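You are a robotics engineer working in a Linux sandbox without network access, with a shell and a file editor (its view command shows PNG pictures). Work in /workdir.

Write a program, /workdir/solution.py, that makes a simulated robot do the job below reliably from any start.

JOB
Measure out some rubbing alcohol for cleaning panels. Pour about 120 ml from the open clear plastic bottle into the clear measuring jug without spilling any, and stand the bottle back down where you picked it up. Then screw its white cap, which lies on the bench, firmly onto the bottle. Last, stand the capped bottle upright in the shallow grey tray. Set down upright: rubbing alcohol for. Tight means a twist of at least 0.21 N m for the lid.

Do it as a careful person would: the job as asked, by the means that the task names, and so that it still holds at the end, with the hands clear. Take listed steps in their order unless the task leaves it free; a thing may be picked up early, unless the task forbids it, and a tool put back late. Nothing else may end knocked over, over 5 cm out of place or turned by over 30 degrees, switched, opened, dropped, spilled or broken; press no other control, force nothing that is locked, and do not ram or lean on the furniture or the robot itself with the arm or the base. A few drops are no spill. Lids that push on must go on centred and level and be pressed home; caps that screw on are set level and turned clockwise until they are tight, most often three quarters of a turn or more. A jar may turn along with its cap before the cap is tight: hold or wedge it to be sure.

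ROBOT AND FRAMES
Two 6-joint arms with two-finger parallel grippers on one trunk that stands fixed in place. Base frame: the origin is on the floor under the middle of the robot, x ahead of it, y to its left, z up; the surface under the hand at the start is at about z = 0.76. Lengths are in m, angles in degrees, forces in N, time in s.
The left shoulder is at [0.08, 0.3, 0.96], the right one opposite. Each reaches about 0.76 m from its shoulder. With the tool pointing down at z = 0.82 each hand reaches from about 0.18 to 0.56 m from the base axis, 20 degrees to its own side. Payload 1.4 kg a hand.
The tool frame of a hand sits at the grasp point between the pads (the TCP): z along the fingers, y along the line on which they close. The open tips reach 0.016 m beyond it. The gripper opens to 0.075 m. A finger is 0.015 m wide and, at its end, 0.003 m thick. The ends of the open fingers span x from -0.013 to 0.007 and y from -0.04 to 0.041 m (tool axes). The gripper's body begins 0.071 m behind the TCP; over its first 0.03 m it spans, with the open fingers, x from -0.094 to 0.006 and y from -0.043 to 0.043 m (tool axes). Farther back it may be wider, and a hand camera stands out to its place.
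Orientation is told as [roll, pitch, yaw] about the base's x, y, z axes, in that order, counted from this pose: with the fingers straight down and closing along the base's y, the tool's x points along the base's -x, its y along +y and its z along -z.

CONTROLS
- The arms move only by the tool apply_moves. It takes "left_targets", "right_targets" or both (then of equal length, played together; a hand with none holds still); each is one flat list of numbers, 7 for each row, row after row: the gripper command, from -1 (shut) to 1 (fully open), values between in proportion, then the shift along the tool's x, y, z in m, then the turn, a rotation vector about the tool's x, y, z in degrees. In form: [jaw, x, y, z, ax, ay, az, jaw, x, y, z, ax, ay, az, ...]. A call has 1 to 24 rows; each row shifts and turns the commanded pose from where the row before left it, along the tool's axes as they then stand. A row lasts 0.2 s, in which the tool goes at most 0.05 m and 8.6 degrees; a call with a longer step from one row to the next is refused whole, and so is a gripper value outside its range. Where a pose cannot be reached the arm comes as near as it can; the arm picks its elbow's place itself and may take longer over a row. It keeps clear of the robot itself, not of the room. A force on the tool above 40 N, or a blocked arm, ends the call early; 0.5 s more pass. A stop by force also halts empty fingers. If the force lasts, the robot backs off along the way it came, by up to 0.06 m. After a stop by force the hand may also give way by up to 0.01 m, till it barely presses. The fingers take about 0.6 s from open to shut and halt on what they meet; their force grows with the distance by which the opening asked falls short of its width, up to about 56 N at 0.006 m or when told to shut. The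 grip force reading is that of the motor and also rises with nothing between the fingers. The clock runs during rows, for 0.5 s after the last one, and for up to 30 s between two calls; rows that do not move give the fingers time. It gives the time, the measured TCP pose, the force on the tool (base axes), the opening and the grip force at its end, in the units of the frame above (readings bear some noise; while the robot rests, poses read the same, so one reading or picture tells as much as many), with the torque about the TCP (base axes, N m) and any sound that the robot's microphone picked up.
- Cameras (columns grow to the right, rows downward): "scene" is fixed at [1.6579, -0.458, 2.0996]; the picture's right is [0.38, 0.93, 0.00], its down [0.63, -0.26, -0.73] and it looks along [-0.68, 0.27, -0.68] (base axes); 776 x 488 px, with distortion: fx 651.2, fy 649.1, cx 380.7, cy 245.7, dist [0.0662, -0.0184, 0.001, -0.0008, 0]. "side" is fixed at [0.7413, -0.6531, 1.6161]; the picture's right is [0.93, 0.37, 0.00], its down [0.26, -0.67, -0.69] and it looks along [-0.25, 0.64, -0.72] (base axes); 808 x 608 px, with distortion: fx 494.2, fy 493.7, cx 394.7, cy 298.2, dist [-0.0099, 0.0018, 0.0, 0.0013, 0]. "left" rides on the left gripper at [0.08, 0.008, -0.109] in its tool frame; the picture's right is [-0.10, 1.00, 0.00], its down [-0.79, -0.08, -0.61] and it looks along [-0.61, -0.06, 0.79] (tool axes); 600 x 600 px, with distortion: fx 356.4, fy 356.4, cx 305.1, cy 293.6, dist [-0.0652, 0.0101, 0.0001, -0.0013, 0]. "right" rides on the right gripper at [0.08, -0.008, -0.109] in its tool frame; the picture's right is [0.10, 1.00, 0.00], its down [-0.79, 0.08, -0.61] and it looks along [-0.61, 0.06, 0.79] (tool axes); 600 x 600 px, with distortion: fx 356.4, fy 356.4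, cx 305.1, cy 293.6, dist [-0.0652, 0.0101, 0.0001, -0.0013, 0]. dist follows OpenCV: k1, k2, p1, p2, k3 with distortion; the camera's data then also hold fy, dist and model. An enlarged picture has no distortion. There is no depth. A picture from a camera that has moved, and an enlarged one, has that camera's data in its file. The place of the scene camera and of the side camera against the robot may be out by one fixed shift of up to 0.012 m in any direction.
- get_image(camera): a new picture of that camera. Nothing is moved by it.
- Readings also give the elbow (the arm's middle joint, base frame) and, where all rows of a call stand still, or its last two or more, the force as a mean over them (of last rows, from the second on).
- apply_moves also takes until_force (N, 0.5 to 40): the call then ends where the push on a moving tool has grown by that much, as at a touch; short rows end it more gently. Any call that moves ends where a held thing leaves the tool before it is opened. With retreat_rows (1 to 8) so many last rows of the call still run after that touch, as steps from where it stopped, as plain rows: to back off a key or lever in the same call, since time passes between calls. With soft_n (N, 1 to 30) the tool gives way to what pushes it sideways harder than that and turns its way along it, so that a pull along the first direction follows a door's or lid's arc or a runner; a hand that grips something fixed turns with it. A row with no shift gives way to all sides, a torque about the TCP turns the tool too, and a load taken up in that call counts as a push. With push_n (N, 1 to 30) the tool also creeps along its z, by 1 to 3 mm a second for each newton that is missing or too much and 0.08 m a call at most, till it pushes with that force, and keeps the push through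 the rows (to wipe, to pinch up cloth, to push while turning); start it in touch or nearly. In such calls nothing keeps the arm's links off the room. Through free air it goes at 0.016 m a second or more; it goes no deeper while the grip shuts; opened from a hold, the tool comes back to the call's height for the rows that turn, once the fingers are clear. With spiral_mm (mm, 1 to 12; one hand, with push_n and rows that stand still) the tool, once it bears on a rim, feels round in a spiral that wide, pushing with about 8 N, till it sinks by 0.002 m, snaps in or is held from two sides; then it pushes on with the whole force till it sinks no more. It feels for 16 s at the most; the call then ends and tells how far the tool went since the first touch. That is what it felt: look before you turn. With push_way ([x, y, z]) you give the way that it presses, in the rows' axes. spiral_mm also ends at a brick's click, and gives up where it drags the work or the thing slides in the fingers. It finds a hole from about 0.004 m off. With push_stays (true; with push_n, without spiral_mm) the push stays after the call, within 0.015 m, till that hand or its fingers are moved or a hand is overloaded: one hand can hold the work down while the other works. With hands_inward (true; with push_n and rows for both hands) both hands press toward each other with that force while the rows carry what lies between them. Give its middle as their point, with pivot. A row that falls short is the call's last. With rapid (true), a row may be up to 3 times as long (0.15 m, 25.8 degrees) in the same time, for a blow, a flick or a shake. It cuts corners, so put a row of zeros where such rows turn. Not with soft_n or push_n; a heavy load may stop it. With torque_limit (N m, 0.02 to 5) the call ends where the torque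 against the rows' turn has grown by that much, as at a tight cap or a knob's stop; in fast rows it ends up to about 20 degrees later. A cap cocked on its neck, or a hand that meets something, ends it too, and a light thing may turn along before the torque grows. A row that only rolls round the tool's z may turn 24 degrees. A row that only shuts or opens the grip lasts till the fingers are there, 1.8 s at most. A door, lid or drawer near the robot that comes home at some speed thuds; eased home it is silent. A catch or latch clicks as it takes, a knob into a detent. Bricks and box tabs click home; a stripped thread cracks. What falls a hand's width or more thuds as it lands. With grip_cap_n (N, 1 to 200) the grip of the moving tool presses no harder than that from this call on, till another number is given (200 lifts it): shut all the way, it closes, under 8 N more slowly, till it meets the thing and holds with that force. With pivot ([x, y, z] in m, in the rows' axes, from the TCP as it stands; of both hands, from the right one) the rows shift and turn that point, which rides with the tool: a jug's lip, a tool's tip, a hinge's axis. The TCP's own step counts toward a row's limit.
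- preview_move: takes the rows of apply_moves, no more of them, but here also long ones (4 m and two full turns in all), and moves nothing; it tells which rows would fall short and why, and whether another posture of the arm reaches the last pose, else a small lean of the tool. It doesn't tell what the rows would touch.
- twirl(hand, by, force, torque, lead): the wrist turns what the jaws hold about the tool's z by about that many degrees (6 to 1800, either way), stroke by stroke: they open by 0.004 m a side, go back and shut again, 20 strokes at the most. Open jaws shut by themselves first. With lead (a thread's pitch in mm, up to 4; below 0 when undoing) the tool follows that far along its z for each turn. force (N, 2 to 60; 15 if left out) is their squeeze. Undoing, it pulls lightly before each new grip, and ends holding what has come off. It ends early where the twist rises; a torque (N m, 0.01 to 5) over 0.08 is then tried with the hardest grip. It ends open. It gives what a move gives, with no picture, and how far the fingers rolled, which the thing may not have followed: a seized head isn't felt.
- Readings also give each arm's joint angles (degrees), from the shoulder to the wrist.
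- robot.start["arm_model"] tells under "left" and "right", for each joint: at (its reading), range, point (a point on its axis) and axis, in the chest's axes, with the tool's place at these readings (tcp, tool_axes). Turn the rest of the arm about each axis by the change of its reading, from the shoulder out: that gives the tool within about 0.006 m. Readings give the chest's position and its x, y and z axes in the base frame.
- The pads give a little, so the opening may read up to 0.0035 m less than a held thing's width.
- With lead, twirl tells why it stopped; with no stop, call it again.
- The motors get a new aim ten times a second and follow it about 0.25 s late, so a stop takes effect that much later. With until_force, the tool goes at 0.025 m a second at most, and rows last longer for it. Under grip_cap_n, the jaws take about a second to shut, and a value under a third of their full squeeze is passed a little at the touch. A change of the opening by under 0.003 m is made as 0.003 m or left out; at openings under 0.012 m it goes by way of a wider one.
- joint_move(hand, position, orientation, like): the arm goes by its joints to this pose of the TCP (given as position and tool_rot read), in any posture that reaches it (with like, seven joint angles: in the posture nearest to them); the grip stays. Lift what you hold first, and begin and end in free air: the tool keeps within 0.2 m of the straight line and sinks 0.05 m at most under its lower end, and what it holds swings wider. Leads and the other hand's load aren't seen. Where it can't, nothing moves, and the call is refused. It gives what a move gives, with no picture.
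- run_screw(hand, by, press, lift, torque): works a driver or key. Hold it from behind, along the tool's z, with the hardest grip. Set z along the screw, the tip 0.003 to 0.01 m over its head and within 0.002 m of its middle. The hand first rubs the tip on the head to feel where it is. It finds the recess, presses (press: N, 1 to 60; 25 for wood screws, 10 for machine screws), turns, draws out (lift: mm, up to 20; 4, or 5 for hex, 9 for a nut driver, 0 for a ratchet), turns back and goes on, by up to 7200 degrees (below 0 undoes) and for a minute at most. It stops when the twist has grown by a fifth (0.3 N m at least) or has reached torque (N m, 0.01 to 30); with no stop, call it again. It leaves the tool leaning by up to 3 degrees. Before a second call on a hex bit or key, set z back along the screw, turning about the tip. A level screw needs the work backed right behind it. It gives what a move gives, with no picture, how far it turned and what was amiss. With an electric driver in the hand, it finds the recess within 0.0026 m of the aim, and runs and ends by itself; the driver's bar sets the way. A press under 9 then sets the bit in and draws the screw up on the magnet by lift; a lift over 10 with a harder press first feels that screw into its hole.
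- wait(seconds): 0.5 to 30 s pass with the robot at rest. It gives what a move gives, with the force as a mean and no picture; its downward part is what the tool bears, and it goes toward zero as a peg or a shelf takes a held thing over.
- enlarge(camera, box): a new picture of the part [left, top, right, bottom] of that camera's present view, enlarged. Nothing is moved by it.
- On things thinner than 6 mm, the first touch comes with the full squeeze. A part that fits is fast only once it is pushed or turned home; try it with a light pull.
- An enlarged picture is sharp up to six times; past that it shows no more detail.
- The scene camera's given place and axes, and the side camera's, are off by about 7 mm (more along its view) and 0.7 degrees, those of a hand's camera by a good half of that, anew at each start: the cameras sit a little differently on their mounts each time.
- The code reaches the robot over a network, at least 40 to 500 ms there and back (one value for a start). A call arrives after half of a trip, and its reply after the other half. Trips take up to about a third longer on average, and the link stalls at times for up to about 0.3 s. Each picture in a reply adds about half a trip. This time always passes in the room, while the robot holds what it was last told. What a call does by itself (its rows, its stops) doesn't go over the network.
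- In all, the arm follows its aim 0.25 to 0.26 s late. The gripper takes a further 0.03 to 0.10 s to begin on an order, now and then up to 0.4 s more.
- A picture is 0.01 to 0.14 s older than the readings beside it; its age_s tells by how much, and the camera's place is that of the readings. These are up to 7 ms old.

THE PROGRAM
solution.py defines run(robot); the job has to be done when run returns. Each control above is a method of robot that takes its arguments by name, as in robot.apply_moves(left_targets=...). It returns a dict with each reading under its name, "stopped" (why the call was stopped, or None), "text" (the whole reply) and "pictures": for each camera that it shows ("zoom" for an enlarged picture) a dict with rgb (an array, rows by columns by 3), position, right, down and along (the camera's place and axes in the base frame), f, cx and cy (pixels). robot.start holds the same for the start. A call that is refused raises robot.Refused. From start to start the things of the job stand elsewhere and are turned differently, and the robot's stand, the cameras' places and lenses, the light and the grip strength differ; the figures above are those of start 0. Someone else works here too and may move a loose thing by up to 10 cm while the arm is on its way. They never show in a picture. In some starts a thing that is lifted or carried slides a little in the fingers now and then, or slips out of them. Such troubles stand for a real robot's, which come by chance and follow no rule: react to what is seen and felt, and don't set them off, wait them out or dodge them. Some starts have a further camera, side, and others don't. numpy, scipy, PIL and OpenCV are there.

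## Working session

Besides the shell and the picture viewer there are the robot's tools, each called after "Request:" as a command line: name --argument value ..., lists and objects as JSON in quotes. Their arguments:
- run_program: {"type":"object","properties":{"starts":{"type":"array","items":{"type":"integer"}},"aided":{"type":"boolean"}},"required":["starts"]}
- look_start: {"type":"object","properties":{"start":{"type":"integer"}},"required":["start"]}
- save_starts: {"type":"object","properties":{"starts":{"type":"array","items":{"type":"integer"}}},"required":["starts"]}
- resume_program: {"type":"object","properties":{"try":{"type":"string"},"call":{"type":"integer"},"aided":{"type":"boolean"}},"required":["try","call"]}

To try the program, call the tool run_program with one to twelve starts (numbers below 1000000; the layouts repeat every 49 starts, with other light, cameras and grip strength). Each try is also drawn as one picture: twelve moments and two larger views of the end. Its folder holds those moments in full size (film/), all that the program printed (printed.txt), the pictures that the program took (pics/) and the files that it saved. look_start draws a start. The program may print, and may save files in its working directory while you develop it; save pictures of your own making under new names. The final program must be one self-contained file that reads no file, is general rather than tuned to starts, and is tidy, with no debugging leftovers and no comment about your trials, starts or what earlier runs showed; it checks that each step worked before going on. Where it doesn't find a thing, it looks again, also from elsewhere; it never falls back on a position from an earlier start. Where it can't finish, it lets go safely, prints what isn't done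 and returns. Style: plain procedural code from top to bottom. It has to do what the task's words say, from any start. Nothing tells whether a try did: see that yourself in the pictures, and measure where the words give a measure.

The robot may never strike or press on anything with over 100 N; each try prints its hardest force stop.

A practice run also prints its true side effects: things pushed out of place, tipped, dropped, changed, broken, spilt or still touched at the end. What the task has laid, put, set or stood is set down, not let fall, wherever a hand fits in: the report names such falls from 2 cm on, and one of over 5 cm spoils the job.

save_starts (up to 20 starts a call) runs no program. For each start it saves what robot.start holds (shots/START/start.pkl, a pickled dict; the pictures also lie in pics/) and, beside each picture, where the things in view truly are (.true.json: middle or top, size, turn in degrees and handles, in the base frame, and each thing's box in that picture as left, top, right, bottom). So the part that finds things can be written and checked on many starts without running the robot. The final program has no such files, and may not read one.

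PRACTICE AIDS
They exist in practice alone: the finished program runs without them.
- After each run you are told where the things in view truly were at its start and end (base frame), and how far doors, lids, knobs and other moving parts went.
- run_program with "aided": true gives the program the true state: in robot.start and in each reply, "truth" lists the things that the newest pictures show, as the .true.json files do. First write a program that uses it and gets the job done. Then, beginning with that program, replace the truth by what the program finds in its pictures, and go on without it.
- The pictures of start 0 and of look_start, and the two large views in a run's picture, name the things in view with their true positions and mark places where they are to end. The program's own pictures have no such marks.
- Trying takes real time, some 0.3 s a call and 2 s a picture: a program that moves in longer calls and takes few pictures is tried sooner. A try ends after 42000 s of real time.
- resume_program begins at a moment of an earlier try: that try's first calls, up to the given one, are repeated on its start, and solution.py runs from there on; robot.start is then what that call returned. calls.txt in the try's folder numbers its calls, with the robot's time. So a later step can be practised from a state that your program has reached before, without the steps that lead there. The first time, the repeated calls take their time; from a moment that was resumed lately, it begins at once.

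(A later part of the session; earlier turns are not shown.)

```bash
cd /workdir; ls; wc -l parts/*.py dev/*.py; cat dev/build.sh
```

```text
dev
parts
parts_v1
parts_v2
parts_v3
pics
runs
shots
solution.py
start0
v
   210 parts/a_base.py
   109 parts/b_move.py
   147 parts/c_cam.py
   164 parts/d_room.py
   251 parts/e_find.py
    89 parts/f_survey.py
   205 parts/g_grasp.py
   148 parts/h_pour.py
   185 parts/i_cap.py
    80 parts/j_run.py
    20 dev/cam.py
    43 dev/env.py
     9 dev/fits.py
    49 dev/kin.py
    12 dev/lg.py
    54 dev/mat.py
    18 dev/mont.py
    14 dev/montage.py
    10 dev/ov.py
    17 dev/reach.py
    18 dev/recal.py
    17 dev/rect.py
     6 dev/sub.py
    14 dev/t_band.py
    15 dev/t_bot.py
    19 dev/t_cal.py
    18 dev/t_cal2.py
    13 dev/t_cal3.py
    28 dev/t_cal4.py
    19 dev/t_cal5.py
    18 dev/t_cal6.py
    18 dev/t_cal7.py
    17 dev/t_cal8.py
    30 dev/t_ctrl.py
    12 dev/t_fill.py
    15 dev/t_find.py
     9 dev/t_find2.py
    14 dev/t_find3.py
    15 dev/t_fing.py
    35 dev/t_fing2.py
    40 dev/t_fk.py
    30 dev/t_fk2.py
     9 dev/t_fr.py
     9 dev/t_gauge.py
    13 dev/t_geo.py
     4 dev/t_h.py
    11 dev/t_jug.py
    19 dev/t_jug2.py
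    30 dev/t_jug3.py
    16 dev/t_jug4.py
    32 dev/t_jug5.py
    17 dev/t_jug6.py
     9 dev/t_lev.py
    23 dev/t_lev2.py
    10 dev/t_lev3.py
    22 dev/t_mat.py
    14 dev/t_near.py
    27 dev/t_near2.py
    33 dev/t_neck.py
    19 dev/t_neck2.py
    53 dev/t_plan.py
    37 dev/t_pour.py
    19 dev/t_single.py
    17 dev/t_surv.py
     8 dev/t_surv2.py
    11 dev/t_sv.py
    16 dev/t_tray.py
    33 dev/t_two.py
    16 dev/t_two2.py
     5 dev/t_v.py
    36 dev/t_vert.py
    15 dev/tools_dump.py
     8 dev/trace.py
    21 dev/vw.py
    35 dev/x1.py
    22 dev/x10.py
    28 dev/x2.py
    39 dev/x3.py
    15 dev/x4.py
    34 dev/x5.py
    33 dev/x6.py
    41 dev/x7.py
    22 dev/x8.py
    30 dev/x9.py
    64 dev/x_common.py
     5 dev/x_dry.py
    89 dev/x_log.py
  3323 total
#!/bin/bash
cd /workdir; cat parts/*.py "$@" > solution.py
```

```bash
cd /workdir; cat parts/a_base.py parts/b_move.py parts/c_cam.py
```

```text
"""Pour 120 ml from the bottle into the jug, stand the bottle back, cap it, stand it in the tray."""
from functools import lru_cache
from itertools import product

import cv2
import numpy as np
from scipy.optimize import least_squares, minimize
from scipy.spatial.distance import cdist
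from scipy.spatial.transform import Rotation

# Lengths are in m, angles in degrees, volumes in ml.
BENCH = 0.76                        # height of the bench top
RIB = 0.0142                        # pitch of the mat's ribs, which run along y
UP = np.array([0.0, 0.0, 1.0])
TOOL_DOWN = np.diag([-1.0, 1.0, -1.0])
JOINTS = [0, 1, 3, 4, 5, 6]         # the six real joints among the seven that are read
ELBOW = (20, 155)                   # the elbow is neither stretched nor folded beyond this
JAW = 0.075                         # widest opening
TRAY = np.array([0.15, 0.12, 0.035])  # half length, half width, height
TRAY_FLOOR = 0.004
JUG_RIM, JUG_FLOOR = 0.145, 0.004   # heights over the jug's foot
LIP = 0.158                         # height of the bottle
CAP_HOME = 0.146                    # height over the bottle's foot of the rim of a cap that is screwed down
DOSE = 120.0


class Setback(Exception):
    """Something is not as a step needs it; the step has to be begun again."""


# ---------------------------------------------------------------- geometry

def unit(v):
    v = np.asarray(v, float)
    return v / np.linalg.norm(v, axis=-1, keepdims=True)


def spin(vector):
    """Rotation matrix of a rotation vector in radians."""
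    return cv2.Rodrigues(np.asarray(vector, float))[0]


def spin_of(R):
    """Rotation vector, in radians, of a rotation matrix."""
    return Rotation.from_matrix(R).as_rotvec()


def turn(axis, degrees):
    return spin(unit(axis) * np.radians(degrees))


def angle_between(a, b):
    return np.degrees(np.arccos(np.clip(unit(a) @ unit(b), -1, 1)))


def swing(a, b):
    """The least rotation that takes direction a to direction b."""
    axis = np.cross(unit(a), unit(b))
    return turn(axis, angle_between(a, b)) if np.linalg.norm(axis) > 1e-9 else np.eye(3)


def heading(degrees):
    return np.array([np.cos(np.radians(degrees)), np.sin(np.radians(degrees)), 0.0])


def bearing(v):
    return np.degrees(np.arctan2(v[1], v[0]))


def aim(azimuth, pitch, roll=0.0):
    """Tool axes with the fingers toward an azimuth, so many degrees below the level."""
    return turn(UP, azimuth) @ turn([0, 1, 0], pitch - 90) @ TOOL_DOWN @ turn(UP, roll)


def blend(a, b, step=0.02, step_angle=5.0):
    """Poses on the straight way from pose a (left out) to pose b."""
    w = spin_of(b[1] @ a[1].T)
    n = max(1, int(np.ceil(max(np.linalg.norm(b[0] - a[0]) / step, np.degrees(np.linalg.norm(w)) / step_angle))))
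    return [(a[0] + (b[0] - a[0]) * k / n, spin(w * k / n) @ a[1]) for k in range(1, n + 1)]


# ---------------------------------------------------------------- arm model
# The readings come from the motors, so each arm gets a model of its errors that is fitted to
# pictures of the mat. All poses below are true poses unless they are called "read".

# The posture with the hand hanging before the shoulder. In it the TCP lies where it is read.
HOME = np.array([0.0, 26.3, 92.0, 61.5, 89.6, 0.0])
# Likely values and spreads of: joint offsets, sag per N m, tilt of the arm's foot, error of the TCP
# in that posture, and turn of the camera on its mount.
LIKELY_ERRORS = np.r_[[0, 0, 0.7, 0, 0, 0], [0.05, 0.03, 0.25, 0.6], np.radians([0, -1.3, 0]), [0] * 6]
ERROR_SPREADS = np.r_[[0.4, 0.5, 0.6, 3.0, 2.0, 4.0], [0.02, 0.04, 0.12, 0.3], np.radians([0.15, 0.35, 0.1]),
                      [0.002] * 3, np.radians([0.3] * 3)]
LINK_WEIGHTS = np.array([12.0, 9.0, 4.0, 3.5, 6.0])


def read_pose(reply, hand):
    R = Rotation.from_euler("xyz", reply[hand + "_tool_rot"], degrees=True).as_matrix() @ TOOL_DOWN
    return np.array(reply[hand + "_position"]), R


def camera_axes(picture):
    return Rotation.from_matrix(np.c_[picture["right"], picture["down"], picture["along"]]).as_matrix()


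def make_arm(robot, hand):
    model, chest = robot.start["arm_model"][hand], np.array(robot.start["chest position"])
    axes = unit(np.array(model["axis"])[JOINTS])
    arm = {"robot": robot, "hand": hand, "side": 1 if hand == "left" else -1, "jaw": 1.0,
           "at": np.array(model["at"])[JOINTS], "range": np.array(model["range"])[JOINTS],
           "points": np.array(model["point"])[JOINTS] + chest, "axes": axes,
           "tcp": np.array(model["tcp"]) + chest,
           "tool": Rotation.from_matrix(np.array(model["tool_axes"]).T).as_matrix(),
           "levelled": [], "mount_shift": np.zeros(3), "held": None, "reply": robot.start}
    p, R = read_pose(robot.start, hand)
    picture = robot.start["pictures"][hand]
    arm["mount_read"] = (R.T @ (picture["position"] - p), R.T @ camera_axes(picture))
    arm["lens"] = {key: picture[key] for key in ("f", "fy", "cx", "cy", "dist")}
    arm["width"] = len(picture["rgb"])
    arm["sent"] = joints_now(arm)
    set_errors(arm, np.zeros(len(ERROR_SPREADS)))
    return arm


def chain(arm, q):
    """The TCP's pose, and the joints' points and axes, of a faultless arm."""
    R, t, points, axes = np.eye(3), np.zeros(3), [], []
    for point, axis, angle in zip(arm["points"], arm["axes"], np.radians(q - arm["at"])):
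        points.append(R @ point + t)
        axes.append(R @ axis)
        R = R @ spin(axis * angle)
        t = points[-1] - R @ point
    return R @ arm["tcp"] + t, R @ arm["tool"], np.array(points), np.array(axes)


def sag_torques(arm, q):
    """Torque of the links' weight on joints 2 to 5."""
    p, R, points, axes = chain(arm, q)
    middles = np.vstack([(points[1:4] + points[2:5]) / 2, points[5], p + R @ [-0.044, 0, -0.09]])
    levers = np.array([LINK_WEIGHTS[i - 1:] @ (middles[i - 1:] - points[i]) for i in range(1, 5)])
    return levers[:, 0] * axes[1:5, 1] - levers[:, 1] * axes[1:5, 0]


def joint_errors(arm, q):
    return arm["offsets"] + np.r_[0, arm["sag"] * sag_torques(arm, q), 0]


def set_errors(arm, x):
    e = LIKELY_ERRORS + x * ERROR_SPREADS
    arm.update(errors=x, offsets=e[:6], sag=e[6:10], foot=spin(e[10:13]))
    arm["shift"] = chain(arm, HOME)[0] + e[13:16] - arm["foot"] @ chain(arm, HOME + joint_errors(arm, HOME))[0]
    arm["mount"] = (spin(e[16:19]) @ (arm["mount_read"][0] + arm["mount_shift"]), spin(e[16:19]) @ arm["mount_read"][1])


def true_pose(arm, q):
    p, R = chain(arm, q + joint_errors(arm, q))[:2]
    return arm["foot"] @ p + arm["shift"], arm["foot"] @ R


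def solve_chain(arm, p, R, q, offsets):
    """Joint readings that, with these offsets, bring the chain to a pose; and by how much they miss."""
    for _ in range(30):
        at, axes_now, points, axes = chain(arm, q + offsets)
        miss = np.r_[p - at, 0.2 * cv2.Rodrigues(R @ axes_now.T)[0][:, 0]]
        if miss @ miss < 1e-9:
            break
        J = np.r_[np.cross(axes, at - points).T, 0.2 * axes.T]
        dq = np.degrees(J.T @ np.linalg.solve(J @ J.T + 2e-5 * np.eye(6), miss))
        moved = np.clip(q + dq * min(1, 30 / np.abs(dq).max()), arm["range"][:, 0], arm["range"][:, 1])
        if np.abs(moved - q).max() < 0.002:
            break
        q = moved
    return q, np.linalg.norm(miss)


def joints_for(arm, pose, q=None, spare=2.0):
    """Joint readings for a true pose, or None if it is out of reach."""
    q = HOME if q is None else q
    p, R = arm["foot"].T @ (pose[0] - arm["shift"]), arm["foot"].T @ pose[1]
    for _ in range(2):
        q, miss = solve_chain(arm, p, R, q, joint_errors(arm, q))
        if miss > 0.004:
            return None
    left = min(*(q - arm["range"][:, 0]), *(arm["range"][:, 1] - q), q[2] - ELBOW[0], ELBOW[1] - q[2])
    return q if miss < 0.0003 and left >= spare else None


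def joints_now(arm):
    q = np.array(arm["reply"][arm["hand"] + "_joint angles"])[JOINTS]
    return solve_chain(arm, *read_pose(arm["reply"], arm["hand"]), q, 0)[0]


def pose_now(arm):
    return true_pose(arm, joints_now(arm))


def camera_at(arm, pose):
    return pose[0] + pose[1] @ arm["mount"][0], pose[1] @ arm["mount"][1]


def calibrate(arm):
    """Fit the arm's errors to all of its pictures that were levelled on the mat."""
    def misfit(x):
        set_errors(arm, x)
        rows = [x]
        for q, height, axes, weights in arm["levelled"]:
            C, A = camera_at(arm, true_pose(arm, q))
            r = weights @ np.r_[spin_of(axes @ A.T), height - C[2]]
            rows.append(r / (1 + r @ r / 9) ** 0.25)
        return np.concatenate(rows)
    set_errors(arm, least_squares(misfit, arm["errors"], max_nfev=12, ftol=1e-3).x)


# ---------------------------------------------------------------- moving
# The joints are soft, so the command leads the arm. arm["sent"] is the posture last commanded.

def gap(arm):
    return arm["reply"][arm["hand"] + "_finger_gap"]


def take_reply(arm, reply):
    """Note the newest readings, and make sure that both hands still have what they held."""
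    arm["reply"] = arm["other"]["reply"] = reply
    for each in (arm, arm["other"]):
        held = each["held"]
        if held and gap(each) < held["width"] - 0.008:
            each["held"] = None
            raise Setback(f"the {held['name']} slipped out of the fingers")


def wait(arm, seconds):
    take_reply(arm, arm["robot"].wait(seconds=seconds))


def lead_now(arm):
    return arm["sent"] - joints_now(arm)


def stand_easy(arm):
    """Command the pose in which the arm stands."""
    hand, reply, arm["sent"] = arm["hand"], arm["reply"], joints_now(arm)
    take_reply(arm, arm["robot"].joint_move(hand=hand, position=reply[hand + "_position"],
                                            orientation=reply[hand + "_tool_rot"], like=reply[hand + "_joint angles"]))


def command(arm, postures, **options):
    """Command these postures, one row each. Returns whether a torque limit ended the move."""
    p, R = chain(arm, arm["sent"])[:2]
    rows = []
    for q in postures:
        for p_next, R_next in blend((p, R), chain(arm, q)[:2], 0.048, 8.4):
            rows.append((q, [arm["jaw"], *(R.T @ (p_next - p)), *np.degrees(spin_of(R.T @ R_next))]))
            p, R = p_next, R_next
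    for first in range(0, len(rows), 24):
        batch = rows[first:first + 24]
        targets = {arm["hand"] + "_targets": [float(v) for _, row in batch for v in row]}
        arm["reply"] = reply = arm["robot"].apply_moves(**targets, **options)
        arm["sent"] = joints_now(arm) if reply["stopped"] else batch[-1][0]
        take_reply(arm, reply)
        if reply["stopped"]:
            if "torque_limit" in options and "torque" in reply["stopped"]:
                return True
            raise Setback(reply["stopped"])
        if "out of reach" in reply["text"] or np.abs(lead_now(arm)).max() > 7:
            stand_easy(arm)
            if np.abs(postures[-1] - arm["sent"]).max() > 7:
                raise Setback(f"the {arm['hand']} arm does not get where it is sent")
            break
    return False


def play(arm, postures, **options):
    """Take the arm through postures; the command keeps the lead that it has."""
    return command(arm, np.array(postures) + lead_now(arm), **options)


def postures_along(arm, poses, q=None, spare=0.5):
    """Postures for one pose after another, or None if any is out of reach."""
    postures = []
    for pose in poses:
        q = joints_for(arm, pose, q, spare)
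        if q is None:
            return None
        postures.append(q)
    return postures


def follow(arm, poses, **options):
    postures = postures_along(arm, poses, joints_now(arm))
    if postures is None:
        raise Setback(f"the {arm['hand']} hand cannot reach where it has to go")
    return play(arm, postures, **options)


def move(arm, pose, step=0.015):
    """Move the tool on a straight line."""
    follow(arm, blend(pose_now(arm), pose, step))


def settle(arm, pose, within=0.0015, tries=3):
    """Take out what the joints' friction and sag have left of the way to a pose."""
    for _ in range(tries):
        p, R = pose_now(arm)
        if np.linalg.norm(p - pose[0]) < within and np.linalg.norm(spin_of(R @ pose[1].T)) < 0.015:
            break
        move(arm, pose, 0.008)


def joint_line(arm, q_from, q_to, step=0.03, step_angle=7.0):
    """Postures on the straight way in joint space, close enough together to be rows."""
    coarse = [chain(arm, q_from + (q_to - q_from) * k / 6)[:2] for k in range(7)]
    n = 6 * max(max(np.linalg.norm(b[0] - a[0]) / step, np.degrees(np.linalg.norm(spin_of(b[1] @ a[1].T))) / step_angle)
                for a, b in zip(coarse, coarse[1:]))
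    n = max(1, int(np.ceil(n)))
    return [q_from + (q_to - q_from) * k / n for k in range(1, n + 1)]


def set_jaw(arm, opening, **options):
    arm["jaw"] = float(np.clip(2 * opening / JAW - 1, -1, 1))
    command(arm, [arm["sent"]] * 4, **options)


# ---------------------------------------------------------------- pictures
# A view is a picture with its camera's true place C and axes A (columns: right, down, along).

def rays(view, pixels):
    """Directions, in the camera's axes, of these pixels."""
    K = np.array([[view["f"], 0, view["cx"]], [0, view["fy"], view["cy"]], [0, 0, 1]])
    flat = cv2.undistortPoints(np.asarray(pixels, float).reshape(-1, 1, 2), K, view["dist"]).reshape(-1, 2)
    return np.c_[flat, np.ones(len(flat))]


def project(view, points):
    """Pixels of points; those behind the camera or far outside its field land far off the picture."""
    d = (np.asarray(points) - view["C"]) @ view["A"]
    depth = np.maximum(d[..., 2], 1e-6)
    x, y = d[..., 0] / depth, d[..., 1] / depth
    r2 = x * x + y * y
    k1, k2, p1, p2 = view["dist"][:4]
    scale = 1 + k1 * r2 + k2 * r2 * r2
    u = view["cx"] + view["f"] * (x * scale + 2 * p1 * x * y + p2 * (r2 + 2 * x * x))
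    v = view["cy"] + view["fy"] * (y * scale + 2 * p2 * x * y + p1 * (r2 + 2 * y * y))
    return np.where((r2 < 3)[..., None], np.stack([u, v], -1), -5000.0)


def make_view(picture):
    return {"rgb": np.asarray(picture["rgb"]), "f": picture["f"], "fy": picture.get("fy", picture["f"]),
            "cx": picture["cx"], "cy": picture["cy"], "dist": np.asarray(picture.get("dist", np.zeros(5)), float),
            "C": np.asarray(picture["position"], float), "A": camera_axes(picture)}


def rib_direction(view, shade, usable):
    """The direction in which the mat's ribs seem to run, and the pixels that show ribs."""
    smooth = cv2.GaussianBlur(shade, (0, 0), 0.8)
    gx, gy = cv2.Scharr(smooth, -1, 1, 0) / 32, cv2.Scharr(smooth, -1, 0, 1) / 32
    a, b, c = (cv2.GaussianBlur(t, (0, 0), 3) for t in (gx * gx, gx * gy, gy * gy))
    picked = np.zeros_like(usable)
    picked[4:-4:3, 4:-4:3] = True
    picked &= usable & (np.hypot(a - c, 2 * b) > 0.6 * (a + c + 1e-5))
    if picked.sum() < 600:
        return None, None
    across = 0.5 * np.arctan2(2 * b, a - c)[picked]
    pixels, along = np.argwhere(picked)[:, ::-1], np.c_[-np.sin(across), np.cos(across)]
    normals = unit(np.cross(rays(view, pixels - along), rays(view, pixels + along)) @ view["A"].T)
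    direction = np.array([0.0, 1.0, 0.0])
    for width in (0.2, 0.15, 0.1, 0.07, 0.05, 0.03, 0.03, 0.03):
        weight = np.clip(1 - (normals @ direction / width) ** 2, 0, 1) ** 2
        direction = np.linalg.eigh((normals * weight[:, None]).T @ normals)[1][:, 0]
        direction = direction * np.sign(direction[1])
    agree = np.zeros_like(shade)
    agree[picked] = weight > 0.3
    return direction, usable & (cv2.blur(agree, (15, 15)) > 0.6 / 9)


def level_on_mat(view, doubt):
    """The camera's height and axes, and their weights, as the mat's evenly spaced ribs give them; or None."""
    grey = view["rgb"].mean(2).astype(np.float32)
    shade = np.log(grey + 10)
    directions = rays(view, np.argwhere(grey >= 0)[:, ::-1]).reshape(*grey.shape, 3)
    usable = (unit(directions) @ view["A"][2] < -0.3) & (cv2.dilate(cv2.blur(grey, (7, 7)), np.ones((7, 7))) < 135)
    direction, ribs = rib_direction(view, shade, usable)
    if direction is None or ribs.sum() < 9000:
        return None
    A = swing(direction, [0, 1, 0]) @ view["A"]
    ripple = np.clip(shade - cv2.GaussianBlur(shade, (0, 0), 8), -0.25, 0.25)[ribs]
    d = directions[ribs] @ A.T
    profile, bins = np.histogram(np.arctan2(d[:, 0], -d[:, 2]), np.arange(-1.3, 1.3, 0.002), weights=ripple)
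    angles, profile = bins[:-1][profile != 0] + 0.001, profile[profile != 0]

    def power(phases, weights):
        wave = np.exp(2j * np.pi / RIB * phases)
        return sum(np.abs(w @ weights) ** 2 for w in (wave, wave * wave, wave * wave * wave))

    heights = view["C"][2] - BENCH + np.arange(-0.003, 0.003, 0.0005 / doubt) * doubt
    tilts = np.radians(np.arange(-doubt, doubt, 0.15))
    powers = np.array([power(heights[:, None] * np.tan(angles + tilt), profile) for tilt in tilts])
    i, j = np.unravel_index(powers.argmax(), powers.shape)
    A = spin([0, -tilts[i], 0]) @ A
    every = max(1, len(ripple) // 25000)
    d, ripple = directions[ribs][::every] @ A.T, ripple[::every]

    def blur(x):
        turned = d @ spin(x[:3] * 0.003).T
        return -power((heights[j] + x[3] * 0.001) * turned[:, 0] / -turned[:, 2], ripple) / len(ripple) / (ripple @ ripple)

    best = minimize(blur, np.zeros(4), method="BFGS", options={"gtol": 1e-4})
    if -best.fun < 0.15:
        return None
    h = heights[j]
    x, y = (h * d[:, :2] / -d[:, 2:]).T
    slopes = np.c_[x * y / h, -h - x * x / h, -y, x / h, np.ones(len(x))] * ripple[:, None]
    scale = np.array([0.0002, 0.0005, 0.0002, 0.0005])
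    spread = np.linalg.inv(slopes.T @ slopes / (ripple @ ripple))[:4, :4] * np.outer(scale, scale)
    weights = np.linalg.inv(np.linalg.cholesky(spread + np.diag([0.0017, 0.0017, 0.0017, 0.0005]) ** 2))
    return BENCH + h + best.x[3] * 0.001, spin(best.x[:3] * 0.003) @ A, weights


def place_view(arm, view):
    """Give a view the place that the arm's model, as it now stands, finds for it."""
    C, A = camera_at(arm, true_pose(arm, view["q"]))
    view["C"], view["A"] = C + A @ view["offset"], A @ view["crop"]
    return view


def look(arm, box=None):
    """A view from the hand's camera, enlarged if a box is given."""
    robot, hand, q = arm["robot"], arm["hand"], joints_now(arm)
    shift, axes = arm["mount_read"]
    reply = robot.get_image(camera=hand) if box is None else robot.enlarge(camera=hand, box=[int(v) for v in box])
    view = make_view(reply["pictures"][hand if box is None else "zoom"])
    if box is None:
        R = view["A"] @ axes.T
        q = solve_chain(arm, view["C"] - R @ shift, R, q, 0)[0]
    p, R = chain(arm, q)[:2]
    view.update(q=q, hand=hand, offset=(view["C"] - p - R @ shift) @ R @ axes, crop=(R @ axes).T @ view["A"],
                free=np.ones(view["rgb"].shape[:2], np.uint8))
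    return place_view(arm, view)


def look_closely(arm, point, radius):
    """An enlarged view of a ball of this radius round a point."""
    C, A = camera_at(arm, pose_now(arm))
    half = np.clip(arm["lens"]["f"] * radius / ((point - C) @ A[:, 2]), 50, 280)
    u, v = np.clip(project({**arm["lens"], "C": C, "A": A}, point), half, arm["width"] - 1 - half)
    return look(arm, [u - half, v - half, u + half, v + half])


def look_at_bench(arm):
    """A whole view with the robot masked out. It also refines the arm's model."""
    view = look(arm)
    levelled = level_on_mat(view, 10.0 if len(arm["levelled"]) < 3 else 2.0)
    if levelled:
        arm["levelled"].append((view["q"], *levelled))
        calibrate(arm)
        place_view(arm, view)
    view["free"] = free_pixels(view, np.vstack([robot_balls(arm, view["q"]), robot_balls(arm["other"])]))
    return view


def free_pixels(view, balls):
    """Which pixels the robot doesn't cover."""
    free = np.full(view["rgb"].shape[:2], 255, np.uint8)
    depths = (balls[:, :3] - view["C"]) @ view["A"][:, 2]
    for (u, v), depth, radius in zip(project(view, balls[:, :3]), depths, balls[:, 3]):
        if depth > 0.02 and u > -4000:
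            cv2.circle(free, (int(u), int(v)), int(view["f"] * (radius + 0.004) / depth), 0, -1)
    return free
```

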